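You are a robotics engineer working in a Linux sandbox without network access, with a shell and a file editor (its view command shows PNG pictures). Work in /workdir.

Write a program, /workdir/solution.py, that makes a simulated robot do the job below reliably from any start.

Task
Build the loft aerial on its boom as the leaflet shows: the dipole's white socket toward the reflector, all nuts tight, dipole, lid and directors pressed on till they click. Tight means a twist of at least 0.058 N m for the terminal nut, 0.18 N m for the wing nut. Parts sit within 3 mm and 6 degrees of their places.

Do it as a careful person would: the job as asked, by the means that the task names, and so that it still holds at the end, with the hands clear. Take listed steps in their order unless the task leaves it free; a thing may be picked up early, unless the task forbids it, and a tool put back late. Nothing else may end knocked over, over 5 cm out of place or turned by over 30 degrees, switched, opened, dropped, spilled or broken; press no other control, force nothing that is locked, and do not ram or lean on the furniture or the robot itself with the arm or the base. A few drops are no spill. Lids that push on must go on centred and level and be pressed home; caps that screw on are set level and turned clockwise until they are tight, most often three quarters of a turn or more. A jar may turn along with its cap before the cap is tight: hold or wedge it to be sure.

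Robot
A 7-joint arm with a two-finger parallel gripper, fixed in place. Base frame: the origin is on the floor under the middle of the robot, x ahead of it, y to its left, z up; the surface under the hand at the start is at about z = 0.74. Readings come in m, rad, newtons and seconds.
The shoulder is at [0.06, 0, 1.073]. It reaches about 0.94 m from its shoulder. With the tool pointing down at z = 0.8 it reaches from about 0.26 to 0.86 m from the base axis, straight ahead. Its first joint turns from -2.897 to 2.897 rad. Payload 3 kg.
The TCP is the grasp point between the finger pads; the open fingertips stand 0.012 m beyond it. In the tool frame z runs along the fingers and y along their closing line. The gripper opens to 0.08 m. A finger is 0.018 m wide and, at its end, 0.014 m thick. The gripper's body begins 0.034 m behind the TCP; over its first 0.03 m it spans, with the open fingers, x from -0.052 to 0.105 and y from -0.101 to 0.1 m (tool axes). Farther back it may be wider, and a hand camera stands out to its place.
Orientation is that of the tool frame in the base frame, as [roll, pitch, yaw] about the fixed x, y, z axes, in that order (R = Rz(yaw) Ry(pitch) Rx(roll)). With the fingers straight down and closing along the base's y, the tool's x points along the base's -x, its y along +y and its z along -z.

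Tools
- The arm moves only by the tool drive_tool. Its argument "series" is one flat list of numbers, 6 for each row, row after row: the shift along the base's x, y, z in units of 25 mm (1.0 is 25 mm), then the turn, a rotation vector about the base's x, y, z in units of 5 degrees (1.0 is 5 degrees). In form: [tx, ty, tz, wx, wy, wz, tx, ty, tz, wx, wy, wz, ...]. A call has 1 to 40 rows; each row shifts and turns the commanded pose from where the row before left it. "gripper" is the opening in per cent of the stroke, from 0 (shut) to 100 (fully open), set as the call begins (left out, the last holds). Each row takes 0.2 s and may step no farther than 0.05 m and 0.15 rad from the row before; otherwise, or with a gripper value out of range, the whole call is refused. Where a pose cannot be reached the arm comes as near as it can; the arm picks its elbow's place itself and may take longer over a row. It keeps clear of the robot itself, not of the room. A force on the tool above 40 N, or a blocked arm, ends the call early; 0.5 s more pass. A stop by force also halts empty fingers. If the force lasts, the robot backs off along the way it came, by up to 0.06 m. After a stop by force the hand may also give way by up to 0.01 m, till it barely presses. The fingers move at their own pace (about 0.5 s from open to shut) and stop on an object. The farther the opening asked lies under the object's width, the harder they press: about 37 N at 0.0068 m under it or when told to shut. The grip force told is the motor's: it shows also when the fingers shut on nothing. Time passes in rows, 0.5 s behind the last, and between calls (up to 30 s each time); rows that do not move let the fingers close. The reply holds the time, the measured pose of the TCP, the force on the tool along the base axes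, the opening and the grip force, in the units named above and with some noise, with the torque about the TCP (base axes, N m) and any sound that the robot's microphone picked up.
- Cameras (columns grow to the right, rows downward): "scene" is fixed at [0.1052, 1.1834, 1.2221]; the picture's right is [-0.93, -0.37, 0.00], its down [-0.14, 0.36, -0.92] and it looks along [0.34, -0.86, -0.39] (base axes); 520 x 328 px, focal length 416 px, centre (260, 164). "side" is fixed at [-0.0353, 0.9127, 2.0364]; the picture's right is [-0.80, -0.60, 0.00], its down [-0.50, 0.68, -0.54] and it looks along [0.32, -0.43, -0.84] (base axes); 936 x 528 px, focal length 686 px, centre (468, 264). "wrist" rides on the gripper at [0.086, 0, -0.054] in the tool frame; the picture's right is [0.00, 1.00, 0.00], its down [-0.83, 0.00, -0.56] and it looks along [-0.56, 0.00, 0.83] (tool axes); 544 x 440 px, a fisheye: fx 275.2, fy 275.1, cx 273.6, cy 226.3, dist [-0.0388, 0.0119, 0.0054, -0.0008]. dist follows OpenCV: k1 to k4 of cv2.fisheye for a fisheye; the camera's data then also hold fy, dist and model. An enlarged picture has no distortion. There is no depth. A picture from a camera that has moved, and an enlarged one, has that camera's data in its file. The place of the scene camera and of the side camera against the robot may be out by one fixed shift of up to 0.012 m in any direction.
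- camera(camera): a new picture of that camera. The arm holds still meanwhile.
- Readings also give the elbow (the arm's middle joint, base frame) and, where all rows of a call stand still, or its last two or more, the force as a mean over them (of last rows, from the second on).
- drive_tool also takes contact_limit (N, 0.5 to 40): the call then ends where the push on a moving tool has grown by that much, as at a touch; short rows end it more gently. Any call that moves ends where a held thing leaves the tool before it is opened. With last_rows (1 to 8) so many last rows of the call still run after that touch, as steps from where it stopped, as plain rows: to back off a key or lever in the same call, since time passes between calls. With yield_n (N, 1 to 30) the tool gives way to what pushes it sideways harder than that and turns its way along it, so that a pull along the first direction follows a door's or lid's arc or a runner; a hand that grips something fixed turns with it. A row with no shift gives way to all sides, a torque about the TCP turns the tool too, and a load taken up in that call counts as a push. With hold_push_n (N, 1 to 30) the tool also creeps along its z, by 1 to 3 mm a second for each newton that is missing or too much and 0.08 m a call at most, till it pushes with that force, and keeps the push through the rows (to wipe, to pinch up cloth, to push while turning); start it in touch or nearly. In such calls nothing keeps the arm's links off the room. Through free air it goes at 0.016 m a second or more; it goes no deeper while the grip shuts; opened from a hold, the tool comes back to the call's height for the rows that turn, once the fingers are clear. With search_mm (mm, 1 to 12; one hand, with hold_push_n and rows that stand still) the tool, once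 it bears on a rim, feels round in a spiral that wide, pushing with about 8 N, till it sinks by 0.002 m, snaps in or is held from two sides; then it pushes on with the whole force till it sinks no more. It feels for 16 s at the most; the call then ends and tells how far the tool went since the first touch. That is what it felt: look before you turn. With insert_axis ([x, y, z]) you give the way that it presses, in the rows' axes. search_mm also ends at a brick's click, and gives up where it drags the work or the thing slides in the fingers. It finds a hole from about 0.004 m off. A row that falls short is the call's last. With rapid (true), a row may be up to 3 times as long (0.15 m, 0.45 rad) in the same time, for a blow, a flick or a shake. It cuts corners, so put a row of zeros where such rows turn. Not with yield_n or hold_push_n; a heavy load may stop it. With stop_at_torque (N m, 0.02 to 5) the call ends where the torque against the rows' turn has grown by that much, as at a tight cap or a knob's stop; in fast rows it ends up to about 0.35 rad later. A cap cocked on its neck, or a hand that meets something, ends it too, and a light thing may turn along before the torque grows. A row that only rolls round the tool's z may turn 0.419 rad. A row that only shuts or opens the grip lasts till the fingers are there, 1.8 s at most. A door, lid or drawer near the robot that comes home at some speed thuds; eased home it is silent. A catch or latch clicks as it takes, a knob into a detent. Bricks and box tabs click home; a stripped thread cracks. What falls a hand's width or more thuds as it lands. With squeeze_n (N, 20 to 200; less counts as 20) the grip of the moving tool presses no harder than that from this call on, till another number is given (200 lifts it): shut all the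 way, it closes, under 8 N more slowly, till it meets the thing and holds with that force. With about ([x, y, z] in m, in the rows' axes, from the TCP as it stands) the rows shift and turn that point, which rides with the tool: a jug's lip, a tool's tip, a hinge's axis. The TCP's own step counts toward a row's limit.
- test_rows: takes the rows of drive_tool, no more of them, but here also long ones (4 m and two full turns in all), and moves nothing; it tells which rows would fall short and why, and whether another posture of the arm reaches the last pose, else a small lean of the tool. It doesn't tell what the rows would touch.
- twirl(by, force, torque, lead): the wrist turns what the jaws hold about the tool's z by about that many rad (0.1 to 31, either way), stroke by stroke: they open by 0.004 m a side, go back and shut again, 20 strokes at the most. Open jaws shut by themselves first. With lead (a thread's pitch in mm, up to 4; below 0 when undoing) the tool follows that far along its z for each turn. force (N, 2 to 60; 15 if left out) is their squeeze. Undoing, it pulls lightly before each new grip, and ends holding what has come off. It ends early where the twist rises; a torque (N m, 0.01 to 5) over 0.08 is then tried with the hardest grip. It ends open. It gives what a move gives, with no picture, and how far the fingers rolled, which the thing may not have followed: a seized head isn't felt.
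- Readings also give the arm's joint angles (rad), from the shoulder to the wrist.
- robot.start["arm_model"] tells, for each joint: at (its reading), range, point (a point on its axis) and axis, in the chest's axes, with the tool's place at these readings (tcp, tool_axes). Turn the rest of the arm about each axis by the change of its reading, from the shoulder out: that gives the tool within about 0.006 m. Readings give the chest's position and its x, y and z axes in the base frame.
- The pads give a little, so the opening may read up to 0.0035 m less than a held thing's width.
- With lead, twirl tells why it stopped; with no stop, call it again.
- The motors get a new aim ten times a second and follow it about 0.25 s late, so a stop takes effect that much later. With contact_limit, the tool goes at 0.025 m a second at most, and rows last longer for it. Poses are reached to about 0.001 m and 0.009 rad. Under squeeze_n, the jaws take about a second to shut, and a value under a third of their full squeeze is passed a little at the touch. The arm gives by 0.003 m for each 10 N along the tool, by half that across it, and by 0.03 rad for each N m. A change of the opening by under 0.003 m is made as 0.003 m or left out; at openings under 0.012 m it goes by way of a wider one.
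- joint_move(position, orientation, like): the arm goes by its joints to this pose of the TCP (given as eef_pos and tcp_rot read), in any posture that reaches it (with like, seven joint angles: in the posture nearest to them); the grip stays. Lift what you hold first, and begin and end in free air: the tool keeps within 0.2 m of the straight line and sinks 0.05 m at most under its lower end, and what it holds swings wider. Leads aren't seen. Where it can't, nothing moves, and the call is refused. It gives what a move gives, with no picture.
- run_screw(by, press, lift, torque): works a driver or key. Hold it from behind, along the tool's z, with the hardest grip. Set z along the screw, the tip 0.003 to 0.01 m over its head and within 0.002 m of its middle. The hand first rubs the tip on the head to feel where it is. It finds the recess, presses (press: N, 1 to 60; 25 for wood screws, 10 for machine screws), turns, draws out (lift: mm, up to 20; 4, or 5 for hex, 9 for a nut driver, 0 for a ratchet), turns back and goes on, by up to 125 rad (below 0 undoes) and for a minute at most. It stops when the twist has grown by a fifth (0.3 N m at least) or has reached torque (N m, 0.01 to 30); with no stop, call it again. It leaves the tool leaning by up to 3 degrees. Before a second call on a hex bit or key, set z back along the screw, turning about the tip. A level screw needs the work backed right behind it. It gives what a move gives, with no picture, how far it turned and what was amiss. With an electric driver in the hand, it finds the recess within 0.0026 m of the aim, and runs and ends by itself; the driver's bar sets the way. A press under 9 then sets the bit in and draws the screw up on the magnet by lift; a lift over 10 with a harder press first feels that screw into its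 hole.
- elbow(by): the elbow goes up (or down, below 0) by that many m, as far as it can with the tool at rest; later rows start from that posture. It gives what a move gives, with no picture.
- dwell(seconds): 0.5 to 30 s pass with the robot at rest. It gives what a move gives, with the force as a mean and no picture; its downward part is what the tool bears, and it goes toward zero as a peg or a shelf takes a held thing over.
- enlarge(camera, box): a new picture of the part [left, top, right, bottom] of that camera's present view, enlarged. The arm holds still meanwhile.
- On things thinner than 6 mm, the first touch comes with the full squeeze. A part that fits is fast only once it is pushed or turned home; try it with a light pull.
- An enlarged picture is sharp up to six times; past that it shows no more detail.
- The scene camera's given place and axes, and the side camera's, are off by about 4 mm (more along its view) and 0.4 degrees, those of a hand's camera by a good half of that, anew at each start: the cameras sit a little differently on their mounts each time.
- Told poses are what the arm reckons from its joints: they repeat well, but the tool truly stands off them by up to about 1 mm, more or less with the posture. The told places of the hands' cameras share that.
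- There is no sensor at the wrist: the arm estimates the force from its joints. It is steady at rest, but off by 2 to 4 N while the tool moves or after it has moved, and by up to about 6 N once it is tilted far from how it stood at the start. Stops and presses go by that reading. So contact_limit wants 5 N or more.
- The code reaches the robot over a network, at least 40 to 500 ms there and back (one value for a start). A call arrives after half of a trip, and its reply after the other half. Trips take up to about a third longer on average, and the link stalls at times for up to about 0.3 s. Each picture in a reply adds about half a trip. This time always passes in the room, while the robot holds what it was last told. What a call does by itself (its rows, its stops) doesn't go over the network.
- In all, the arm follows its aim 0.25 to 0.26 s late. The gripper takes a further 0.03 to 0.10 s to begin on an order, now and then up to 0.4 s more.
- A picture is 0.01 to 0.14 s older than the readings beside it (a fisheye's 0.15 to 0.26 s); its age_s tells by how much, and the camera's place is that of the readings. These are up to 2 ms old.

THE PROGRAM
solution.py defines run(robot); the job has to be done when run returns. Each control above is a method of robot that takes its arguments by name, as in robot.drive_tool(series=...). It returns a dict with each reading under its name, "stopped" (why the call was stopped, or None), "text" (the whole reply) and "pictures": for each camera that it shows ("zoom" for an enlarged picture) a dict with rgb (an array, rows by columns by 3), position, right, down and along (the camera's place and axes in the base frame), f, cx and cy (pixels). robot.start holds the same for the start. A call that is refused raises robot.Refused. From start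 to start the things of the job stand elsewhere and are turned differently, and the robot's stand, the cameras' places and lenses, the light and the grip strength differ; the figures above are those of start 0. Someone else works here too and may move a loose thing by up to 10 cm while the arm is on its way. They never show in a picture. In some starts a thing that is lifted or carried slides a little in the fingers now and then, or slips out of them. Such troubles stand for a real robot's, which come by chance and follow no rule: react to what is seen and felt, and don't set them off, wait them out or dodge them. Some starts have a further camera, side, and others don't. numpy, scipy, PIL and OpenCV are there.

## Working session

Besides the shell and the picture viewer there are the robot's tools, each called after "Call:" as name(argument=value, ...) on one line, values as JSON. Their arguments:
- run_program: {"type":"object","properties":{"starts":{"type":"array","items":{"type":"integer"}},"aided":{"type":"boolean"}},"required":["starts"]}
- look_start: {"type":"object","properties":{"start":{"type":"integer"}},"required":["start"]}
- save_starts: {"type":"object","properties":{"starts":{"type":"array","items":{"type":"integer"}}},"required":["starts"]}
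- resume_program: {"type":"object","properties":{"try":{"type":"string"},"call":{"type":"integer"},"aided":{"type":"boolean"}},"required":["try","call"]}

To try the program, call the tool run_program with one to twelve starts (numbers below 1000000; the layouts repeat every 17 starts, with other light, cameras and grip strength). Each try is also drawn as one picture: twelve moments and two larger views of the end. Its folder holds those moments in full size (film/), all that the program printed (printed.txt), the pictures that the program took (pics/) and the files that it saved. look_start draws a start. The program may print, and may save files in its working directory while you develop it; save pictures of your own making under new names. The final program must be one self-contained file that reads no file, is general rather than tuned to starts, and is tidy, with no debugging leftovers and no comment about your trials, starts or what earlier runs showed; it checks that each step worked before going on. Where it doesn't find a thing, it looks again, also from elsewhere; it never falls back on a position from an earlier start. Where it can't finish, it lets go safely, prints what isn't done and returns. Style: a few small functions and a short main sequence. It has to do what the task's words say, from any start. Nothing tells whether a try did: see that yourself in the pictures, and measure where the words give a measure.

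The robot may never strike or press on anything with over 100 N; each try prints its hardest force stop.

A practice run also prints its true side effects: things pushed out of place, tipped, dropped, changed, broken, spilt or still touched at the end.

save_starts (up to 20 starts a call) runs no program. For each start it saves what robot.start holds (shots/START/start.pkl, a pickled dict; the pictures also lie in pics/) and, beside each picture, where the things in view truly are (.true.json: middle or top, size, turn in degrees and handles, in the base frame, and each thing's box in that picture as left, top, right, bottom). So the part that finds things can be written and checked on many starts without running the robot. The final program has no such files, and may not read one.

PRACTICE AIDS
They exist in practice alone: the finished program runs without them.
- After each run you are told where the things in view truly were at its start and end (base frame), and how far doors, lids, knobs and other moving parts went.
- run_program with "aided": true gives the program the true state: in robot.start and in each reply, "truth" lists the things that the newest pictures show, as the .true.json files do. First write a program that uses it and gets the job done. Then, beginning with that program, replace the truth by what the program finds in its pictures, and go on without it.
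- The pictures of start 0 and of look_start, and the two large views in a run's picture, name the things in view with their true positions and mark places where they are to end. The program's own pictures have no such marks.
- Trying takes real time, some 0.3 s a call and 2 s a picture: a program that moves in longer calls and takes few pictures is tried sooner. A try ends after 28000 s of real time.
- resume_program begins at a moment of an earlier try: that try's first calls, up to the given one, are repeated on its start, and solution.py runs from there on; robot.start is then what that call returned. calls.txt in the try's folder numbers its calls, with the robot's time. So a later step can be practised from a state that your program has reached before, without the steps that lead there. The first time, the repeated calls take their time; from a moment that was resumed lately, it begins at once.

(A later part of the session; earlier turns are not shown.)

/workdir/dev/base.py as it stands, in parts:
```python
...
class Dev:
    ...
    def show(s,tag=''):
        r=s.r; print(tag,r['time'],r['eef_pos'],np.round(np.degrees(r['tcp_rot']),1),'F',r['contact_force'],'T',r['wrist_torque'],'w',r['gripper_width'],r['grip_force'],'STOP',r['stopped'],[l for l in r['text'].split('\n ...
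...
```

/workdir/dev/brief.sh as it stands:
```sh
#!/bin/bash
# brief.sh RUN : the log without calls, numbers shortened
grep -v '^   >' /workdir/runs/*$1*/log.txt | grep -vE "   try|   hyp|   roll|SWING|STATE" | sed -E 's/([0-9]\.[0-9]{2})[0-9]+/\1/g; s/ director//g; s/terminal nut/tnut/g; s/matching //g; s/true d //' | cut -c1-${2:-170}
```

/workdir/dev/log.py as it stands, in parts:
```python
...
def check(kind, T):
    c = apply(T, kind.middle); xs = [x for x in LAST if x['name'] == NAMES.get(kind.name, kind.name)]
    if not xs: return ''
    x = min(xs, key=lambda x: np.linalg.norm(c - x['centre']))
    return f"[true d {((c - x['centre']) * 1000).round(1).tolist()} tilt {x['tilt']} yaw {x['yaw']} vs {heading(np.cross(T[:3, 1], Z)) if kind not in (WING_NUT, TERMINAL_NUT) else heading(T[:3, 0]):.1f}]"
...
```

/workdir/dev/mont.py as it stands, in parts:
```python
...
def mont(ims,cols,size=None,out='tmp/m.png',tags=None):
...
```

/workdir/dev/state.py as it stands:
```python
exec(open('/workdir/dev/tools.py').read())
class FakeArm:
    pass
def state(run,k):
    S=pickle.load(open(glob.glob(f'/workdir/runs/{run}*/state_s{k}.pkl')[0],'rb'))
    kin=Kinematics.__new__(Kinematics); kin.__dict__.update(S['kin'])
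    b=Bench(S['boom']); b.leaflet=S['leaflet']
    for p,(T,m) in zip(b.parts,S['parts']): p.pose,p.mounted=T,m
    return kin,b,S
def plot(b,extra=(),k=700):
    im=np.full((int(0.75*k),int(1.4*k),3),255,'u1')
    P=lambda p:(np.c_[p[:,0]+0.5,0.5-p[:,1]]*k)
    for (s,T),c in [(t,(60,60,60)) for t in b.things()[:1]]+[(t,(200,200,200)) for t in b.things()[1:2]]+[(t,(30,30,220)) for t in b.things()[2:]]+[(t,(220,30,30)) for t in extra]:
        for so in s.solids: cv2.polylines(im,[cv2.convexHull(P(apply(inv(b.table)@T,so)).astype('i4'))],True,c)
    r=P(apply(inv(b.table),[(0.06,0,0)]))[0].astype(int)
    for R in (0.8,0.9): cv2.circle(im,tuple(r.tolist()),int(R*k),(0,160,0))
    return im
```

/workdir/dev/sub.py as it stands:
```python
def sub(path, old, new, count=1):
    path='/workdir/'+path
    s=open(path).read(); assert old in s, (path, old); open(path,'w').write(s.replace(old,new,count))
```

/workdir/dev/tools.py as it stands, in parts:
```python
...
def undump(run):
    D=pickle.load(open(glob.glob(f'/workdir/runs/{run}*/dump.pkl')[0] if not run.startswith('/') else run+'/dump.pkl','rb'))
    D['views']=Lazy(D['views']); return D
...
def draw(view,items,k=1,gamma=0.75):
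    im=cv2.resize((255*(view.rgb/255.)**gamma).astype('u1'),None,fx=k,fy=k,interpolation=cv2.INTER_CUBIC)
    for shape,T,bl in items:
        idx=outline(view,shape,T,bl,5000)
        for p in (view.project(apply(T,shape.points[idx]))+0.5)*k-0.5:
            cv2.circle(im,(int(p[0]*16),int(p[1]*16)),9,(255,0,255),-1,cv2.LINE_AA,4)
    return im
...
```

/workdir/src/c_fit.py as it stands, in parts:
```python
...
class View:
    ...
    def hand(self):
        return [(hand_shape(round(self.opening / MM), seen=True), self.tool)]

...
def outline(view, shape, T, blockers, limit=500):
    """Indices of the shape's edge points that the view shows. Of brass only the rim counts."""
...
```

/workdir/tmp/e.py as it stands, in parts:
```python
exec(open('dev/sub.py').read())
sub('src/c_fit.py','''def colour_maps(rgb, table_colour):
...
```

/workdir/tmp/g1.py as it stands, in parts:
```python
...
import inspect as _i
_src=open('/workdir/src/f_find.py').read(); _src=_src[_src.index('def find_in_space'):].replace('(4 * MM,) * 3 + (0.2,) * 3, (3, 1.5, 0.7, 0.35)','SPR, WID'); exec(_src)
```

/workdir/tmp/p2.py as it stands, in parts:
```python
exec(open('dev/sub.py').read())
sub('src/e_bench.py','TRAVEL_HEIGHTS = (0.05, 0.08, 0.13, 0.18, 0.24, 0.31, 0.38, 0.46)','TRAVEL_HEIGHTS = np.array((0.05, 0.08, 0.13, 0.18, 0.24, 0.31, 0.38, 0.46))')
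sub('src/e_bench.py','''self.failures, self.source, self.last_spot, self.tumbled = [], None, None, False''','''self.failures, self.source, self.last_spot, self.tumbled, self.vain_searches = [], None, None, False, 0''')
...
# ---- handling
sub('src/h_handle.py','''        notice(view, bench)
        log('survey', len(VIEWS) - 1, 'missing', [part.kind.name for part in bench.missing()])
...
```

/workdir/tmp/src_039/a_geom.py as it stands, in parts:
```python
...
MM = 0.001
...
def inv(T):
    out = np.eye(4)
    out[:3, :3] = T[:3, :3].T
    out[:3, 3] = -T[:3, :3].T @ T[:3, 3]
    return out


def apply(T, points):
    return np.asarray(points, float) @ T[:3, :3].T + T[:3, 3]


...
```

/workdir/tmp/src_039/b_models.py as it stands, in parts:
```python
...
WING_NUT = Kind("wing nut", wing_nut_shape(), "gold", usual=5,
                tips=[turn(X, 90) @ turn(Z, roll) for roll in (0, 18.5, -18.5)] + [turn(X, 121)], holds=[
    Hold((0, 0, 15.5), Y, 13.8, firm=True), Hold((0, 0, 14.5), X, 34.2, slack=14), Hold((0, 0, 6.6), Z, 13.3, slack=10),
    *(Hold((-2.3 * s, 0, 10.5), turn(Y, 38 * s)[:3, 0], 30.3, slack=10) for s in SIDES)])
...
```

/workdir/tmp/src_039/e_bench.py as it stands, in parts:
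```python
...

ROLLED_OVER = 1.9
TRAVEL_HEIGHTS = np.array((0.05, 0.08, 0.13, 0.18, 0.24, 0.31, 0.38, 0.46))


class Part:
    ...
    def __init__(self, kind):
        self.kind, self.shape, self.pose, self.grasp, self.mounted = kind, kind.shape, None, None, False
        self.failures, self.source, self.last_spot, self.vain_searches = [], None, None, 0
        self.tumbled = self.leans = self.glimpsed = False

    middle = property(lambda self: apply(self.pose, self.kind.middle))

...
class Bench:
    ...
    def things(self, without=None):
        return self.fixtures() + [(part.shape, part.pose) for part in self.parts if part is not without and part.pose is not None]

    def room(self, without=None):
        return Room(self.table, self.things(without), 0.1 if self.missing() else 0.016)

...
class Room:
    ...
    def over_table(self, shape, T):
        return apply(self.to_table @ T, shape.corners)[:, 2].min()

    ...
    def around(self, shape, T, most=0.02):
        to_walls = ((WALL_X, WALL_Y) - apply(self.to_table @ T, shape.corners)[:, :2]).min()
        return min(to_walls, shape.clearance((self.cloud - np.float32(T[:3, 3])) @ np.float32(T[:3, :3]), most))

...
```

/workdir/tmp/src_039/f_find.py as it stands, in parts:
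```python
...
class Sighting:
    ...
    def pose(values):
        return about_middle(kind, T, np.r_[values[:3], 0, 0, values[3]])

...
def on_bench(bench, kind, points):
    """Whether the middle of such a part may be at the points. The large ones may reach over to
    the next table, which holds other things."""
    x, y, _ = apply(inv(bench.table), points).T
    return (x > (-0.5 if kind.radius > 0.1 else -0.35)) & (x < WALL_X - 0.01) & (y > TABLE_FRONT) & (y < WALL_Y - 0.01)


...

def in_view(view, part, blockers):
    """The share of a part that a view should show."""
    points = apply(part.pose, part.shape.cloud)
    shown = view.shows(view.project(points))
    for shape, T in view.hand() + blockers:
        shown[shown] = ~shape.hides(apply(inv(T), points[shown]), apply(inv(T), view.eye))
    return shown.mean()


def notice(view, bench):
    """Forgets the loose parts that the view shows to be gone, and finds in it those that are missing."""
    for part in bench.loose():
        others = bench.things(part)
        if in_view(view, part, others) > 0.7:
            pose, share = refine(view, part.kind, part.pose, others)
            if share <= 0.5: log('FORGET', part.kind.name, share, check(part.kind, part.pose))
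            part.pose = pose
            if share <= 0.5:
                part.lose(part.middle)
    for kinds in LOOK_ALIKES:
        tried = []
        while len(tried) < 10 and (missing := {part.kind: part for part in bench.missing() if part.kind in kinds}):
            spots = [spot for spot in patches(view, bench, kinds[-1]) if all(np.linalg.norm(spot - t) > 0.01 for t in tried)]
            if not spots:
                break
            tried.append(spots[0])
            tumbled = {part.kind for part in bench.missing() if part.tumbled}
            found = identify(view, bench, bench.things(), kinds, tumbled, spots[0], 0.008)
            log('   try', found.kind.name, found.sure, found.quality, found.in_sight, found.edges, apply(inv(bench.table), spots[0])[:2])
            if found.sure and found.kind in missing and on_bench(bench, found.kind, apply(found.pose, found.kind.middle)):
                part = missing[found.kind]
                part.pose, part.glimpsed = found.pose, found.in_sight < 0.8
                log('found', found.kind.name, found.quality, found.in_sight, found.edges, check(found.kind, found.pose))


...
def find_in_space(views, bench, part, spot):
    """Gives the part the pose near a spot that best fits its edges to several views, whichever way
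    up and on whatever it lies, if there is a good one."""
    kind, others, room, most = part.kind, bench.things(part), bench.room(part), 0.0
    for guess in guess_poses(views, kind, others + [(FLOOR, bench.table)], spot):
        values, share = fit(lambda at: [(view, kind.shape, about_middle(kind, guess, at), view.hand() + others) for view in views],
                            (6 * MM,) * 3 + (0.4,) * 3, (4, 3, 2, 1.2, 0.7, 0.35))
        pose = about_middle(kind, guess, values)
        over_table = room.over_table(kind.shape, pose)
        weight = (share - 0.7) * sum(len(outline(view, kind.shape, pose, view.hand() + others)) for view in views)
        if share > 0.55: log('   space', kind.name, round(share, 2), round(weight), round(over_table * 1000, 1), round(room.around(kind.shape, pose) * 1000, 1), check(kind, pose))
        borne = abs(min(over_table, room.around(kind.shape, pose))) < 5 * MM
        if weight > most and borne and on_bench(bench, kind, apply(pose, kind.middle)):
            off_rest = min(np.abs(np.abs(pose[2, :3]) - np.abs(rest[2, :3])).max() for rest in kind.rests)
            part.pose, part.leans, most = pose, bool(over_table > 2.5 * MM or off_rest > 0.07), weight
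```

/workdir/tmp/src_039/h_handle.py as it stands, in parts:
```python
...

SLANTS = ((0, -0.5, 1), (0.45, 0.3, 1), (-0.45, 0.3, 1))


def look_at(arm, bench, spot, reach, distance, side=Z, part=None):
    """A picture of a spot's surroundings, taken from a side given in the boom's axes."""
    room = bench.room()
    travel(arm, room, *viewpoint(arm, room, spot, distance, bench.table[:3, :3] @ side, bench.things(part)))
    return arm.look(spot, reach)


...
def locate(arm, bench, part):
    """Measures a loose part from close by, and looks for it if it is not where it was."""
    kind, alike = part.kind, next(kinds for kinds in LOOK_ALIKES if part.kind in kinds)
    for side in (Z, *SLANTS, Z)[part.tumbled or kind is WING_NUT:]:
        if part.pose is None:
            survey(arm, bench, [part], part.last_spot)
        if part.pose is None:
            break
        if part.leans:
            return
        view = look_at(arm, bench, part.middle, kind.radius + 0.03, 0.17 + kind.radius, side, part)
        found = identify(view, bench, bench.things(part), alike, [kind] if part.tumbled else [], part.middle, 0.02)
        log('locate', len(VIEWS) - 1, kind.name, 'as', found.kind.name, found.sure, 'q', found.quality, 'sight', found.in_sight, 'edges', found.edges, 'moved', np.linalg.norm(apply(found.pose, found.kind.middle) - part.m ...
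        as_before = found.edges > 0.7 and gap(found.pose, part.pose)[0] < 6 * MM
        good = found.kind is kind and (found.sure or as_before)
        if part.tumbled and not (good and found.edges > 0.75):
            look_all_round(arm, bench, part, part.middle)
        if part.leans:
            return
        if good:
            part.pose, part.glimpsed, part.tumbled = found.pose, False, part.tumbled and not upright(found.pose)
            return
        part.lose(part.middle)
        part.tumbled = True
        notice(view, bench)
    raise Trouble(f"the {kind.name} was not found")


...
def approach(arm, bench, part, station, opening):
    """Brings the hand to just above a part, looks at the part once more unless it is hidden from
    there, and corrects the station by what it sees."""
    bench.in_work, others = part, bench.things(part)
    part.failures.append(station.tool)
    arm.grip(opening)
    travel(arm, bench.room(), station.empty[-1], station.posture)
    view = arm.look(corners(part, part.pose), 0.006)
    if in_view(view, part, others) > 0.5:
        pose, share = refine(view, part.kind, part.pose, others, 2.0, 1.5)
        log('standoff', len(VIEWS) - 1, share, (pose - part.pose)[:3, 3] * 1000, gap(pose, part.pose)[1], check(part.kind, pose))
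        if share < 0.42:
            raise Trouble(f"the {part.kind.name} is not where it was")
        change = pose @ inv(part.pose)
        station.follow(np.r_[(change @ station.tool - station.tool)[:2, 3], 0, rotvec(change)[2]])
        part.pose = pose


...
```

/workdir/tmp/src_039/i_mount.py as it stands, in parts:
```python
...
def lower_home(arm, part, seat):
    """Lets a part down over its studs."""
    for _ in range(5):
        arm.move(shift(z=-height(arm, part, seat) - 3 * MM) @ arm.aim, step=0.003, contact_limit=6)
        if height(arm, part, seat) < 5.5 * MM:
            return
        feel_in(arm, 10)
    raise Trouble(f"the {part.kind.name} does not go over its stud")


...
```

```bash
cd /workdir; python3 - <<'EOF'
exec(open('dev/sub.py').read())
sub('src/f_find.py','''def in_view(view, part, blockers):
    """The share of a part that a view should show."""
    points = apply(part.pose, part.shape.cloud)
''','''def in_view(view, kind, pose, blockers):
    """The share of a part that a view should show."""
    points = apply(pose, kind.shape.cloud)
''')
sub('src/f_find.py','if in_view(view, part, others) > 0.7:','if in_view(view, part.kind, part.pose, others) > 0.7:')
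sub('src/h_handle.py','if in_view(view, part, others) > 0.5:','if in_view(view, part.kind, part.pose, others) > 0.5:')
sub('src/f_find.py','''        over_table = room.over_table(kind.shape, pose)
        weight = (share - 0.7) * sum(len(outline(view, kind.shape, pose, view.hand() + others)) for view in views)
''','''        over_table, from_things = room.over_table(kind.shape, pose), room.around(kind.shape, pose)
        off_rest = min(np.abs(np.abs(pose[2, :3]) - np.abs(rest[2, :3])).max() for rest in kind.rests)
        leans = bool(over_table > 2.5 * MM or off_rest > 0.07)
        least_share = 0.85 if leans and from_things > 5 * MM else 0.7
        weight = (share - least_share) * sum(len(outline(view, kind.shape, pose, view.hand() + others)) for view in views)
''')
sub('src/f_find.py','''round(room.around(kind.shape, pose) * 1000, 1), check(kind, pose))
        borne = abs(min(over_table, room.around(kind.shape, pose))) < 5 * MM
        if weight > most and borne and on_bench(bench, kind, apply(pose, kind.middle)):
            off_rest = min(np.abs(np.abs(pose[2, :3]) - np.abs(rest[2, :3])).max() for rest in kind.rests)
            part.pose, part.leans, most = pose, bool(over_table > 2.5 * MM or off_rest > 0.07), weight
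''','''round(from_things * 1000, 1), 'seen', round(np.mean([in_view(view, kind, pose, others) for view in views]), 2), check(kind, pose))
        if (weight > most and abs(min(over_table, from_things)) < 5 * MM and on_bench(bench, kind, apply(pose, kind.middle))
                and np.mean([in_view(view, kind, pose, others) for view in views]) > 0.3):
            part.pose, part.leans, most = pose, leans, weight
''')
sub('src/h_handle.py','''    for side in (Z, *SLANTS, Z)[part.tumbled or kind is WING_NUT:]:
''','''    for _ in range(5):
''')
sub('src/h_handle.py','''        view = look_at(arm, bench, part.middle, kind.radius + 0.03''','''        side = next(part.slants) if part.tumbled else SLANTS[0] if kind is WING_NUT else Z
        view = look_at(arm, bench, part.middle, kind.radius + 0.03''')
sub('src/h_handle.py','''SLANTS = ((0, -0.5, 1), (0.45, 0.3, 1), (-0.45, 0.3, 1))


''','''''')
sub('src/e_bench.py','''ROLLED_OVER = 1.9
''','''ROLLED_OVER = 1.9
SLANTS = ((0, -0.5, 1), (0.45, 0.3, 1), (-0.45, 0.3, 1))
''')
sub('src/e_bench.py','''        self.tumbled = self.leans = self.glimpsed = False
''','''        self.tumbled = self.leans = self.glimpsed = False
        self.slants = itertools.cycle(SLANTS)
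''')
EOF
sed -n 1,12p src/h_handle.py; cat tmp/sp.sh; cat dev/t_space.py
```

```text
# ---------------------------------------------------------------- looking for parts

def look_at(arm, bench, spot, reach, distance, side=Z, part=None):
    """A picture of a spot's surroundings, taken from a side given in the boom's axes."""
    room = bench.room()
    travel(arm, room, *viewpoint(arm, room, spot, distance, bench.table[:3, :3] @ side, bench.things(part)))
    return arm.look(spot, reach)


def find_leaflet(arm, bench):
export OMP_NUM_THREADS=1 P="$1"; python3 dev/t_space.py "range(0,16,2)" > tmp/a.txt & python3 dev/t_space.py "range(1,16,2)" > tmp/b.txt; wait; echo "== $1"; sort -n tmp/a.txt tmp/b.txt | python3 -c "
import sys,re
out=[]
for l in sys.stdin:
    s=eval(re.search(r'\[.*?\]',l)[0]); m=max(s); out.append(f'{l.split()[0]}:{l.split()[2][:3]} {m}@{[x>m-0.03 for x in s].index(True)}'+('' if 'array' in l else '!'))
print(' '.join(out))"
exec(open('/workdir/dev/state.py').read())
if len(sys.argv)>2: exec(open(sys.argv[2]).read())
# run, part, last view, parts left out, spot (None: where the views look)
CASES=[('038_start253',2,24,()),('038_start253',0,67,(2,3,6,11,12,13)),('038_start253',0,76,(2,3,6,11,12,13)),
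('038_start254',6,41,(3,4,5)),('038_start254',6,53,(3,4,5)),('038_start254',6,78,(3,4,5)),('038_start254',11,106,(3,4,5,6,12,13)),
('038_start255',2,27,()),('038_start255',0,69,range(1,14)),('038_start255',0,73,range(1,14)),('038_start255',0,121,range(1,14)),('038_start255',0,177,range(1,14)),
('038_start256',2,30,()),('038_start256',2,34,()),('038_start256',2,69,()),('038_start256',2,75,())]
ims=[]
for n in eval(sys.argv[1]):
    run,k,last,out=CASES[n]
    kin,b,S=state(run,0); V=undump(run)['views']; views=V[last-3:last+1]
    for i in list(out)+[k]: b.parts[i].pose=None
    A=np.zeros((3,3)); r=np.zeros(3)
    for v in views:
        d=v.camera[:3,:3]@np.r_[(np.array(v.rgb.shape[1::-1])/2-v.centre)/v.f,1]; d/=np.linalg.norm(d); P=np.eye(3)-np.outer(d,d); A+=P; r+=P@v.eye
    spot=np.linalg.solve(A,r); part=b.parts[k]; LOGGED.clear(); t=time.time()
    find_in_space(views,b,part,spot)
    L=[l for l in LOGGED if l[0]=='   space']
    print(n,run[-3:],part.kind.name,'t %.0f'%(time.time()-t),[l[2] for l in L],None if part.pose is None else (apply(inv(b.table),part.middle).round(3),round(np.degrees(np.arccos(part.pose[2,2]))),part.leans),flush=True)
```

```bash
cd /workdir; export OMP_NUM_THREADS=1; sed -i "s/\[l\[2\] for l in L\]/[l[2] for l in L],'seen',[l[7] for l in L if l[2]==max(x[2] for x in L)][:1]/" dev/t_space.py; (python3 dev/t_space.py "range(0,16,2)" > tmp/a.txt & python3 dev/t_space.py "range(1,16,2)" > tmp/b.txt; wait); sort -n tmp/a.txt tmp/b.txt | sed -E 's/\[0\.[0-9]+(, [01]\.[0-9]+)*\] seen/seen/' | cut -c1-150
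```

```text
0 253 dipole t 12 seen [np.float64(1.0)] (array([0.052, 0.087, 0.049]), 23, True)
1 253 reflector t 15 seen [np.float64(1.0)] None
2 253 reflector t 15 seen [np.float64(1.0)] None
3 254 lid t 7 seen [np.float64(1.0)] (array([-0.066,  0.079,  0.029]), 154, True)
4 254 lid t 7 seen [np.float64(1.0)] (array([-0.066,  0.08 ,  0.029]), 153, True)
5 254 lid t 7 seen [np.float64(1.0)] (array([-0.075,  0.046,  0.032]), 148, True)
6 254 blue director t 6 seen [np.float64(0.91)] (array([0.344, 0.151, 0.009]), 90, False)
7 255 dipole t 11 seen [np.float64(0.99)] (array([ 0.032, -0.078,  0.052]), 156, True)
8 255 reflector t 11 seen [np.float64(1.0)] (array([0.131, 0.066, 0.086]), 80, True)
9 255 reflector t 10 seen [np.float64(1.0)] (array([0.131, 0.066, 0.086]), 81, True)
10 255 reflector t 11 seen [np.float64(1.0)] (array([0.131, 0.066, 0.086]), 80, True)
11 255 reflector t 11 seen [np.float64(1.0)] (array([0.131, 0.066, 0.086]), 81, True)
12 256 dipole t 10 seen [np.float64(1.0)] (array([0.098, 0.08 , 0.052]), 24, True)
13 256 dipole t 9 seen [np.float64(1.0)] (array([0.098, 0.08 , 0.051]), 24, True)
14 256 dipole t 10 seen [np.float64(1.0)] (array([0.098, 0.08 , 0.051]), 24, True)
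15 256 dipole t 11 seen [np.float64(1.0)] (array([0.098, 0.08 , 0.05 ]), 24, True)
```

```bash
cd /workdir; dev/brief.sh 039_start262 200 | grep -v "^survey\|   where\|^seat\|   space" | grep -B7 -A3 TROUBLE | head -90; grep -n "force" runs/039_start262/log.txt | cut -c1-260
```

```text
gripped 8.8 10.0 [-0.16, -0.45, -0.04]
down [-0.41, -0.04, 0.65]
locate 21 board as board True q 0.92 sight 0.99 edges 1.0 moved 1.33 up 1.0 [[-1.3, 0.8, 0.2] tilt 0 yaw 164.0 vs 164.1]
locate 22 lid as lid True q 0.97 sight 0.98 edges 1.0 moved 3.39 up 1.0 [[-0.3, 1.6, 0.4] tilt 0 yaw -85.0 vs 95.1]
PREP lid hold rough twist 32.85 margin 0.00 lean -30.0 -30.0 to [0.21, -0.13] tilt [0.0, 0.0]
standoff 23 0.59 [0.14, 0.20, 0.0] 0.23 [[-0.2, 1.8, 0.4] tilt 0 yaw -85.0 vs 94.9]
gripped 49.0 58.88 [0.05, 0.14, 0.02]
TROUBLE a move fell short (stopped in row 6: the force on the tool passed its limit at 40 N (the readings are from after the stop))
found lid 0.61 0.89 0.72 [[-1.3, 1.7, 0.4] tilt 0 yaw -65.0 vs 114.6]
locate 30 lid as lid True q 0.94 sight 0.99 edges 0.99 moved 1.33 up 1.0 [[-0.0, 1.8, 0.4] tilt 0 yaw -65.0 vs 115.2]
locate 31 blue as blue True q 0.74 sight 0.87 edges 0.91 moved 1.51 up 0.0 [[0.3, 0.9, 0.3] tilt 90 yaw -39.0 vs -39.0]
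--
   torque stop at 77.18
   torque stop at 70.71
   tight after 12
==== STEP 2 dipole t 652.6
locate 44 dipole as dipole True q 0.87 sight 0.99 edges 0.91 moved 1.68 up 1.0 [[-1.2, 1.2, 0.4] tilt 0 yaw 111.0 vs 111.4]
MOUNT dipole hold 0 margin 0.00 q7 -1.51
standoff 45 0.65 [-0.29, 1.79, 0.0] 0.45 [[-1.5, 2.9, 0.4] tilt 0 yaw 111.0 vs 110.9]
TROUBLE the fingers were stopped short of the dipole
FORGET tnut 0.47 [[2.1, 1.7, 0.5] tilt 90 yaw 109.0 vs 110.4]
found tnut 0.70 0.99 0.57 [[3.2, -0.8, 0.5] tilt 90 yaw 109.0 vs -87.7]
found dipole 0.94 0.99 0.93 [[0.8, 0.1, 0.4] tilt 0 yaw 111.0 vs 110.8]
--
in hand 54 dipole 0.89 [-3.24, 0.20, -1.53] [-0.00, -0.49, 0.37] [[0.5, -0.7, 2.0] tilt 0 yaw -45.0 vs -45.3] [0.47, 0.45, 0.41, 0.22, 0.22, 0.79, 0.89, 0.54, 0.41, 0.52, 0.6, 0.6, 0.46]
==== STEP 3 board t 762.4
locate 56 board as board True q 0.94 sight 0.99 edges 1.0 moved 2.18 up 1.0 [[1.7, 1.9, 0.2] tilt 0 yaw 164.0 vs 164.1]
MOUNT board hold 0 margin 0.00 q7 0.05
standoff 57 0.52 [-1.71, 3.72, 0.0] 0.24 [[-0.1, 5.6, 0.2] tilt 0 yaw 164.0 vs 164.3]
gripped 12.9 14.0 [0.15, -0.24, -0.34]
in hand 58 board 0.97 [-7.21, 0.20, -1.35] [0.03, 0.56, -0.08] [[1.6, 1.4, 0.9] tilt 1 yaw -44.0 vs -44.6] [0.42, 0.23, 0.12, 0.06, 0.05, 0.96, 0.97, 0.44, 0.41, 0.25, 0.29, 0.35, 0.77]
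TROUBLE the board has shifted in the fingers
down [0.75, -0.14, -0.24]
found board 0.87 0.99 1.0 [[-0.3, 0.5, 0.2] tilt 0 yaw 165.0 vs 164.7]
locate 60 board as board True q 0.93 sight 0.99 edges 1.0 moved 1.87 up 1.0 [[0.7, 2.0, 0.2] tilt 0 yaw 165.0 vs 164.7]
167:   > 199.2 drive_tool {'series': 10} p [0.4761, 0.2965, 0.8854] F [2.3, -1.3, -0.7] Tz 0.04 w 0.0476 40.8 stopped in row 6: the force on the tool passed its limit at 40 N (the readings are from after the stop); the commanded pose is now the measured one ['
168:TROUBLE a move fell short (stopped in row 6: the force on the tool passed its limit at 40 N (the readings are from after the stop))
171:   > 203.1 drive_tool {'series': 2} p [0.4919, 0.335, 0.8058] F [2.1, -0.9, 1.5] Tz 0.11 w 0.0476 40.6 stopped in row 2: the force on the tool passed its limit at 40 N (the readings are from after the stop); the commanded pose is now the measured one ['sto
174:   > 207.5 drive_tool {'series': 2} p [0.4921, 0.3346, 0.8056] F [1.8, 1.3, 2.3] Tz 0.2 w 0.0476 41.1 stopped in row 2: the force on the tool passed its limit at 40 N (the readings are from after the stop); the commanded pose is now the measured one ['stop
177:   > 211.9 drive_tool {'series': 2} p [0.4918, 0.3372, 0.8052] F [-1.6, -1.5, 0.9] Tz 0.1 w 0.0476 41.1 stopped in row 2: the force on the tool passed its limit at 40 N (the readings are from after the stop); the commanded pose is now the measured one ['st
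178:   > 212.9 drive_tool {'series': 7, 'contact_limit': 6} p [0.4919, 0.3376, 0.8049] F [-0.3, -0.9, 0.4] Tz 0.13 w 0.0476 40.8 stopped in row 1: the force on the tool changed by as much as was asked; the commanded pose now lies on the row's line, as far alon
267:   > 363.3 drive_tool {'series': 6, 'contact_limit': 6} p [0.2925, 0.446, 0.8576] F [0.1, 0.2, 1.5] Tz 0.11 w 0.0017 41.0 stopped in row 6: the force on the tool changed by as much as was asked; the commanded pose now lies on the row's line, as far along a
312:   > 425.4 drive_tool {'series': 2, 'contact_limit': 6} p [0.4436, 0.1282, 0.7572] F [-1.7, 1.5, 2.6] Tz 0.11 w 0.0323 41.0 stopped in row 2: the force on the tool changed by as much as was asked; the commanded pose now lies on the row's line, as far along
412:   > 676.4 drive_tool {'series': 2, 'contact_limit': 8} p [0.1629, 0.4996, 0.7732] F [1.4, 0.6, -0.4] Tz 0.06 w 0.0799 0.1 stopped in row 2: the force on the tool passed its limit at 40 N (the readings are from after the stop); the commanded pose is now th
533:   > 857.9 drive_tool {'series': 6, 'contact_limit': 6} p [0.379, 0.3581, 0.8515] F [0.4, 0.6, 0.3] Tz 0.14 w 0.0129 40.9 stopped in row 6: the force on the tool changed by as much as was asked; the commanded pose now lies on the row's line, as far along a
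636:   > 1052.3 twirl {'by': 20, 'force': 20, 'torque': 0.08, 'lead': 0.65} p [0.3644, 0.3435, 0.8646] F [-0.1, 0.8, -0.5] Tz 0.1 w 0.0221 0.1  ['stops so far: 5, the hardest at 40 N', 'fingers rolled: 19.024', 'strokes: 7']
637:   > 1118.5 twirl {'by': 20, 'force': 20, 'torque': 0.08, 'lead': 0.65} p [0.3644, 0.3435, 0.8632] F [-0.1, 0.3, -0.8] Tz 0.1 w 0.0221 0.1  ['stops so far: 5, the hardest at 40 N', 'fingers rolled: 18.675', 'strokes: 7']
638:   > 1138.0 twirl {'by': 20, 'force': 20, 'torque': 0.08, 'lead': 0.65} p [0.3649, 0.3426, 0.8635] F [0.0, 1.9, -0.3] Tz 0.08 w 0.0218 0.1 the twist at the wrist rose to the torque asked for ['stops so far: 5, the hardest at 40 N', 'fingers rolled: 0.384',
639:   > 1148.5 twirl {'by': 20, 'force': 20, 'torque': 0.08, 'lead': 0.65} p [0.365, 0.3423, 0.8635] F [0.7, 0.1, -0.8] Tz 0.02 w 0.0218 0.1 the twist at the wrist rose to the torque asked for ['stops so far: 5, the hardest at 40 N', 'fingers rolled: 0.035', 
640:   > 1159.3 twirl {'by': 0.5, 'force': 20, 'torque': 0.11} p [0.3648, 0.3427, 0.8636] F [-0.6, 1.2, -1.1] Tz 0.04 w 0.0218 0.0 the twist at the wrist rose to the torque asked for ['stops so far: 5, the hardest at 40 N', 'fingers rolled: 0.035', 'strokes: 2
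743:   > 1375.4 twirl {'by': 20, 'force': 20, 'torque': 0.08, 'lead': 0.65} p [0.3919, 0.3709, 0.8647] F [-0.5, 0.3, -0.6] Tz 0.18 w 0.0218 0.1  ['stops so far: 5, the hardest at 40 N', 'fingers rolled: 19.722', 'strokes: 7']
744:   > 1434.2 twirl {'by': 20, 'force': 20, 'torque': 0.08, 'lead': 0.65} p [0.3914, 0.3709, 0.8626] F [-0.8, 0.6, -1.6] Tz -0.03 w 0.0218 0.1  ['stops so far: 5, the hardest at 40 N', 'fingers rolled: 15.708', 'strokes: 6']
745:   > 1456.3 twirl {'by': 20, 'force': 20, 'torque': 0.08, 'lead': 0.65} p [0.3911, 0.3701, 0.8623] F [-0.4, 0.3, -1.5] Tz -0.01 w 0.0211 0.1 the twist at the wrist rose to the torque asked for ['stops so far: 5, the hardest at 40 N', 'fingers rolled: 2.356
746:   > 1467.2 twirl {'by': 20, 'force': 20, 'torque': 0.08, 'lead': 0.65} p [0.3911, 0.3702, 0.8622] F [-0.8, 0.6, 0.3] Tz 0.18 w 0.0221 0.0 the twist at the wrist rose to the torque asked for ['stops so far: 5, the hardest at 40 N', 'fingers rolled: 0.035',
747:   > 1480.0 twirl {'by': 0.5, 'force': 20, 'torque': 0.11} p [0.3911, 0.3701, 0.8622] F [-0.3, 1.9, 0.7] Tz -0.12 w 0.0221 0.1  ['stops so far: 5, the hardest at 40 N', 'fingers rolled: 0.506', 'strokes: 2']
1052:   > 1904.2 drive_tool {'series': 9, 'contact_limit': 8} p [0.493, 0.2453, 0.8338] F [-2.3, 2.0, 1.3] Tz 0.14 w 0.0194 40.7 stopped in row 3: the force on the tool changed by as much as was asked; the commanded pose now lies on the row's line, as far alon
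1053:   > 1905.2 drive_tool {'series': 4, 'gripper': 30.0} p [0.4931, 0.2453, 0.8326] F [-1.2, -0.5, 3.1] Tz 0.06 w 0.0245 0.1 stopped in row 2: the force on the tool passed its limit at 40 N (the readings are from after the stop); the commanded pose is now th
1081:   > 1943.8 drive_tool {'series': 2, 'contact_limit': 6} p [0.7248, -0.0031, 0.7596] F [-0.4, 2.5, 0.7] Tz -0.01 w 0.0235 41.2 stopped in row 2: the force on the tool changed by as much as was asked; the commanded pose now lies on the row's line, as far a
1282:   > 2220.6 drive_tool {'series': 2, 'contact_limit': 6} p [0.6987, -0.0304, 0.7618] F [-1.0, 2.3, 0.7] Tz -0.04 w 0.0235 41.0 stopped in row 2: the force on the tool changed by as much as was asked; the commanded pose now lies on the row's line, as far a
```

```bash
cd /workdir; dev/brief.sh 039_start262 170 | grep -E "^standoff|^in hand|^seat |TROUBLE|MOUNT|PREP" | cut -c1-130 | head -70; sed -n 160,182p runs/039_start262/log.txt | cut -c1-200
```

```text
PREP dipole hold 0 twist 0.0 margin 0.00 lean -18.0 -18.0 to [-0.17, -0.05] tilt [0.0, 0.0]
standoff 17 0.82 [0.49, 1.71, 0.0] 0.37 [[-0.5, 2.1, 0.4] tilt 0 yaw 130.0 vs 130.2]
PREP board hold 1 twist 0.0 margin 0.00 lean -18.0 -18.0 to [-0.14, 0.14] tilt [0.0, 0.0]
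standoff 20 1.0 [-0.90, -1.00, 0.0] 0.21 [[-0.7, 0.3, 0.2] tilt 0 yaw -156.0 vs 23.9]
PREP lid hold rough twist 32.85 margin 0.00 lean -30.0 -30.0 to [0.21, -0.13] tilt [0.0, 0.0]
standoff 23 0.59 [0.14, 0.20, 0.0] 0.23 [[-0.2, 1.8, 0.4] tilt 0 yaw -85.0 vs 94.9]
TROUBLE a move fell short (stopped in row 6: the force on the tool passed its limit at 40 N (the readings are from after the stop)
PREP blue hold 15 twist 0.0 margin 0.00 lean 16.0 16.0 to [-0.26, -0.05] tilt [90.0, 90.0]
standoff 32 0.99 [-0.50, -0.28, 0.0] 0.27 [[-0.2, 0.6, 0.3] tilt 90 yaw -39.0 vs -38.7]
MOUNT reflector hold 0 margin 0.00 q7 0.30
standoff 35 0.95 [0.31, 1.43, 0.0] 0.13 [[1.3, 2.2, 0.4] tilt 0 yaw -21.0 vs -20.6]
in hand 36 reflector 0.92 [0.45, -0.17, -0.90] [0.18, 0.21, -0.05] [[1.7, 1.5, 0.6] tilt 0 yaw -45.0 vs -44.7] 
seat 0.97 [-0.77, -0.53, -0.11]
PREP wing nut hold 1 twist 0.0 margin 0.00 lean 30.0 -52.0 to [0.29, -0.11] tilt [90.0, 0.0]
standoff 39 1.0 [-1.31, -1.47, 0.0] 0.05 [[-0.5, 0.2, 0.3] tilt 90 yaw 159.0 vs 158.7]
MOUNT wing nut hold 0 margin 0.00 q7 -1.34
standoff 41 0.81 [-0.8, 0.00, 0.0] 0.26 [[-0.1, 1.7, 0.3] tilt 0 yaw 60.0 vs 60.5]
in hand 42 wing nut 0.64 [-0.36, 0.24, -1.11] [-0.07, -0.08, 0.03] [[-1.3, 2.4, 1.1] tilt 0 yaw 135.0 vs 134.8] 
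seat 0.85 [-1.03, 0.40, -1.96]
MOUNT dipole hold 0 margin 0.00 q7 -1.51
standoff 45 0.65 [-0.29, 1.79, 0.0] 0.45 [[-1.5, 2.9, 0.4] tilt 0 yaw 111.0 vs 110.9]
TROUBLE the fingers were stopped short of the dipole
MOUNT dipole hold 0 margin 0.00 q7 1.49
standoff 53 0.59 [2.32, -1.35, 0.0] 0.01 [[1.5, -1.7, 0.4] tilt 0 yaw 111.0 vs 111.5]
in hand 54 dipole 0.89 [-3.24, 0.20, -1.53] [-0.00, -0.49, 0.37] [[0.5, -0.7, 2.0] tilt 0 yaw -45.0 vs -45.3] [0.47, 0.45, 0.41, 0
seat 0.88 [-0.35, -0.76, -0.85]
MOUNT board hold 0 margin 0.00 q7 0.05
standoff 57 0.52 [-1.71, 3.72, 0.0] 0.24 [[-0.1, 5.6, 0.2] tilt 0 yaw 164.0 vs 164.3]
in hand 58 board 0.97 [-7.21, 0.20, -1.35] [0.03, 0.56, -0.08] [[1.6, 1.4, 0.9] tilt 1 yaw -44.0 vs -44.6] [0.42, 0.23, 0.12, 0.06
TROUBLE the board has shifted in the fingers
MOUNT board hold 0 margin 0.00 q7 0.05
standoff 61 1.0 [-1.50, -0.24, 0.0] 0.15 [[-0.8, 1.8, 0.2] tilt 0 yaw 165.0 vs 164.8]
in hand 62 board 0.99 [-0.61, 0.13, -1.10] [-0.10, 0.14, 0.08] [[1.5, 2.2, 0.9] tilt 0 yaw 135.0 vs 135.0] 
seat 0.87 [-0.63, 0.11, -1.34]
PREP tnut hold 6 twist 0.0 margin 0.00 lean 0.0 0.0 to [-0.15, 0.15] tilt [90.0, 90.0]
standoff 65 0.91 [0.85, -0.31, 0.0] 0.09 [[-0.4, 0.9, 0.5] tilt 90 yaw -81.0 vs -80.8]
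PREP tnut hold 6 twist 0.0 margin 0.00 lean -52.0 34.0 to [-0.18, 0.12] tilt [90.0, 0.0]
standoff 67 0.92 [-0.80, -0.81, 0.0] 0.08 [[-1.9, 0.2, 0.5] tilt 90 yaw -81.0 vs -80.9]
MOUNT tnut hold 0 margin 0.00 q7 -1.51
standoff 73 1.0 [-1.05, -0.06, 0.0] 1.08 [[-0.1, 1.3, 0.5] tilt 0 yaw -90.0 vs 18.5]
in hand 74 tnut 0.73 [-0.01, -0.08, -1.40] [0.03, 0.09, 0.00] [[-0.5, 1.3, 1.4] tilt 0 yaw -63.0 vs 44.9] [0.73, 0.26, 0.14, 0.12,
seat 0.76 [-1.62, 0.08, -1.04]
PREP tnut hold 7 twist 0.0 margin 0.00 lean 0.0 0.0 to [-0.18, 0.09] tilt [90.0, 90.0]
standoff 77 0.87 [-0.45, 0.27, 0.0] 0.17 [[-0.3, -0.3, 0.5] tilt 90 yaw 109.0 vs 109.1]
PREP tnut hold 6 twist 0.0 margin 0.00 lean 34.0 -48.0 to [-0.18, 0.10] tilt [90.0, 0.0]
standoff 79 0.95 [0.24, -0.78, 0.0] 1.05 [[-1.0, 0.6, 0.5] tilt 90 yaw 109.0 vs 110.6]
MOUNT tnut hold 0 margin 0.00 q7 -1.51
standoff 85 1.0 [-1.09, -0.47, 0.0] 0.92 [[0.1, 1.0, 0.5] tilt 0 yaw 115.0 vs 6.9]
in hand 86 tnut 0.77 [0.15, 0.25, -1.30] [-0.09, 0.08, 0.01] [[-0.4, 1.6, 1.2] tilt 0 yaw 153.0 vs 45.1] 
seat 0.74 [-1.96, -0.74, -1.12]
PREP lid hold 2 twist 0.0 margin 0.00 lean -30.0 -30.0 to [-0.18, 0.10] tilt [0.0, 0.0]
standoff 89 1.0 [2.15, 2.28, 0.0] 0.03 [[2.0, 2.0, 0.4] tilt 0 yaw -65.0 vs 115.1]
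MOUNT lid hold 0 margin 0.00 q7 0.05
standoff 91 0.97 [-1.99, 0.12, 0.0] 0.17 [[-0.7, 1.0, 0.4] tilt 0 yaw -65.0 vs 115.2]
in hand 92 lid 0.95 [-0.94, -0.55, -1.73] [-0.13, 0.11, -0.27] [[0.7, 1.4, 1.5] tilt 0 yaw 135.0 vs -44.7] 
seat 0.79 [-1.41, 0.10, -1.84]
PREP red hold 2 twist 0.0 margin 0.00 lean 34.0 -52.0 to [-0.20, 0.06] tilt [90.0, 0.0]
standoff 95 0.90 [-0.96, -0.91, 0.0] 0.69 [[-0.5, 0.4, 0.3] tilt 90 yaw -140.0 vs -139.4]
MOUNT red hold 1 margin 0.00 q7 -0.06
standoff 97 0.96 [-0.95, -0.27, 0.0] 0.35 [[0.0, 1.8, 0.7] tilt 0 yaw 21.0 vs 21.4]
in hand 98 red 0.88 [0.86, -0.36, -1.80] [0.14, 0.02, 0.04] [[0.7, 0.8, 2.0] tilt 1 yaw -45.0 vs -44.8] 
seat 0.92 [-0.46, 0.18, -1.62]
PREP red hold 2 twist 0.0 margin 0.00 lean 0.0 0.0 to [-0.18, 0.10] tilt [90.0, 90.0]
standoff 101 0.89 [0.05, -0.88, 0.0] 0.39 [[-1.0, 0.9, 0.3] tilt 90 yaw -131.0 vs -130.7]
PREP red hold 2 twist 0.0 margin 0.00 lean 34.0 -52.0 to [-0.18, 0.04] tilt [90.0, 0.0]
standoff 103 0.93 [1.50, -0.26, 0.0] 0.16 [[0.4, 0.2, 0.3] tilt 90 yaw -131.0 vs -130.7]
MOUNT red hold 0 margin 0.00 q7 -0.17
standoff 105 0.96 [-1.15, -0.02, 0.0] 0.27 [[-0.7, 1.2, 0.7] tilt 0 yaw 28.0 vs 28.0]
in hand 106 red 0.87 [0.39, -0.34, -2.10] [0.01, -0.17, -0.16] [[0.3, 1.0, 1.5] tilt 0 yaw -45.0 vs -44.9] 
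seat 0.91 [0.01, -0.10, -1.79]
   > 191.5 drive_tool {'series': 1, 'contact_limit': 8} p [0.4812, 0.3297, 0.7603] F [1.0, 0.4, -1.1] Tz 0.3 w 0.0714 0.0  
   > 192.3 drive_tool {'series': 1, 'contact_limit': 8} p [0.4812, 0.3297, 0.7603] F [0.8, 0.3, -1.1] Tz 0.3 w 0.0714 0.1  
   > 193.1 drive_tool {'series': 1, 'contact_limit': 8} p [0.481, 0.3293, 0.7609] F [0.5, 0.3, -1.7] Tz 0.27 w 0.0714 0.2  
   > 194.6 drive_tool {'series': 4, 'gripper': 0.0, 'squeeze_n': 60} p [0.4809, 0.3294, 0.7607] F [0.5, 0.2, -1.5] Tz 0.28 w 0.049 41.0  
gripped 49.0 58.8847 [0.0579, 0.1437, 0.0206]
   > 196.8 drive_tool {'series': 6, 'contact_limit': 12} p [0.4922, 0.3363, 0.7946] F [0.8, -1.7, -4.2] Tz 0.01 w 0.049 40.6  
   > 197.6 drive_tool {'series': 1} p [0.4922, 0.3363, 0.7946] F [0.9, -1.6, -4.0] Tz 0.02 w 0.049 40.9  
   > 199.2 drive_tool {'series': 10} p [0.4761, 0.2965, 0.8854] F [2.3, -1.3, -0.7] Tz 0.04 w 0.0476 40.8 stopped in row 6: the force on the tool passed its limit at 40 N (the readings are from after 
TROUBLE a move fell short (stopped in row 6: the force on the tool passed its limit at 40 N (the readings are from after the stop))
   > 200.4 drive_tool {'series': 1, 'contact_limit': 15} p [0.4761, 0.2957, 0.9001] F [1.6, -0.8, -1.8] Tz 0.01 w 0.0476 40.5  ['stops so far: 1, the hardest at 40 N']
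   > 201.9 drive_tool {'series': 4} p [0.4927, 0.3352, 0.8701] F [0.5, -0.8, -0.3] Tz 0.13 w 0.0476 41.0  ['stops so far: 1, the hardest at 40 N']
   > 203.1 drive_tool {'series': 2} p [0.4919, 0.335, 0.8058] F [2.1, -0.9, 1.5] Tz 0.11 w 0.0476 40.6 stopped in row 2: the force on the tool passed its limit at 40 N (the readings are from after the
   > 205.3 drive_tool {'series': 2, 'contact_limit': 15} p [0.4918, 0.335, 0.8452] F [0.8, 0.6, -1.6] Tz 0.17 w 0.0476 41.0  ['stops so far: 2, the hardest at 40 N']
   > 206.3 drive_tool {'series': 2} p [0.4917, 0.3349, 0.87] F [0.5, 2.0, -1.5] Tz 0.28 w 0.0476 41.3  ['stops so far: 2, the hardest at 40 N']
   > 207.5 drive_tool {'series': 2} p [0.4921, 0.3346, 0.8056] F [1.8, 1.3, 2.3] Tz 0.2 w 0.0476 41.1 stopped in row 2: the force on the tool passed its limit at 40 N (the readings are from after the 
   > 209.7 drive_tool {'series': 2, 'contact_limit': 15} p [0.4924, 0.3347, 0.8455] F [0.9, -0.7, -2.1] Tz 0.17 w 0.0476 40.9  ['stops so far: 3, the hardest at 40 N']
   > 210.7 drive_tool {'series': 2} p [0.4919, 0.3359, 0.8702] F [0.8, -0.8, -2.0] Tz 0.1 w 0.0476 41.6  ['stops so far: 3, the hardest at 40 N']
   > 211.9 drive_tool {'series': 2} p [0.4918, 0.3372, 0.8052] F [-1.6, -1.5, 0.9] Tz 0.1 w 0.0476 41.1 stopped in row 2: the force on the tool passed its limit at 40 N (the readings are from after th
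   > 212.9 drive_tool {'series': 7, 'contact_limit': 6} p [0.4919, 0.3376, 0.8049] F [-0.3, -0.9, 0.4] Tz 0.13 w 0.0476 40.8 stopped in row 1: the force on the tool changed by as much as was asked; th
   > 214.5 drive_tool {'series': 4, 'gripper': 69.5} p [0.4919, 0.3376, 0.8049] F [-0.2, -0.7, -0.7] Tz 0.13 w 0.0554 0.0  ['stops so far: 4, the hardest at 40 N']
   > 222.5 drive_tool {'series': 5, 'contact_limit': 15} p [0.492, 0.3374, 0.9904] F [1.3, -0.6, -2.6] Tz 0.21 w 0.0554 0.0  ['stops so far: 4, the hardest at 40 N']
   > 224.7 drive_tool {'series': 2, 'contact_limit': 15} p [0.4921, 0.3378, 1.0303] F [0.9, -1.2, -2.9] Tz 0.09 w 0.0554 0.0  ['stops so far: 4, the hardest at 40 N']
   > 228.8 drive_tool {'series': 17} p [0.7056, 0.0383, 1.1054] F [-0.9, -0.2, -1.5] Tz 0.06 w 0.0554 0.0  ['stops so far: 4, the hardest at 40 N']
```

```bash
cd /workdir; cat > tmp/a.py <<'EOF'
exec(open('/workdir/dev/state.py').read())
D=undump('039_start262'); V=D['views']
kin,b,S=state('039_start262',0)
print(apply(inv(b.table),[(0.4809, 0.3294, 0.7607),(0.4922, 0.3363, 0.7946),(0.4761, 0.2965, 0.8854),(0.4919, 0.335, 0.8058)]))
ims=[draw(V[i],[(s,T,[]) for s,T in b.things()]) for i in (22,23,24,30)]
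mont(ims+[plot(b)],3,520)
EOF
python3 tmp/a.py; sed -n 150,159p runs/039_start262/log.txt | cut -c1-200; grep -n "narrow" runs/039_start262/log.txt | head
```

```text
[[0.1723 0.0521 0.0203]
 [0.1754 0.065  0.0542]
 [0.1921 0.0254 0.145 ]
 [0.1761 0.0638 0.0654]]
   > 177.7 joint_move {} p [0.4368, 0.3711, 0.8851] F [-0.2, 1.1, -1.8] Tz 0.02 w 0.017 0.0  
   > 178.5 drive_tool {'series': 1} p [0.4368, 0.3716, 0.8848] F [-0.3, 0.4, -1.4] Tz 0.05 w 0.017 0.0  
   hyp [('lid', 0, 0, 39.9, 0.98, 1.0, 37.1), ('dip', 0, 0, 29.2, 0.56, 0.23, -32.3), ('dip', 0, 0, 30.7, 0.58, 0.2, -38.4)]
locate 22 lid as lid True q 0.9754 sight 0.9859 edges 1.0 moved 3.3975 up 1.0 [true d [-0.3, 1.6, 0.4] tilt 0 yaw -85.0 vs 95.1]
PREP lid hold rough twist 32.8528 margin 0.007 lean -30.0 -30.0 to [0.215, -0.135] tilt [0.0, 0.0]
   > 182.4 drive_tool {'series': 4, 'gripper': 89.10592779765662} p [0.4373, 0.3718, 0.8848] F [-0.1, 0.3, -1.5] Tz 0.07 w 0.0714 0.0  
   > 187.6 drive_tool {'series': 23} p [0.4921, 0.336, 0.8202] F [0.9, -0.3, -0.2] Tz 0.17 w 0.0714 0.0  
   > 188.4 drive_tool {'series': 1} p [0.492, 0.3365, 0.7955] F [1.6, 0.4, 0.5] Tz 0.03 w 0.0714 0.0  
standoff 23 0.5935 [0.1441, 0.2048, 0.0] 0.2346 [true d [-0.2, 1.8, 0.4] tilt 0 yaw -85.0 vs 94.9]
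   > 190.7 drive_tool {'series': 2, 'contact_limit': 8} p [0.4813, 0.3299, 0.7606] F [1.0, 0.3, -1.1] Tz 0.27 w 0.0714 0.0  
```

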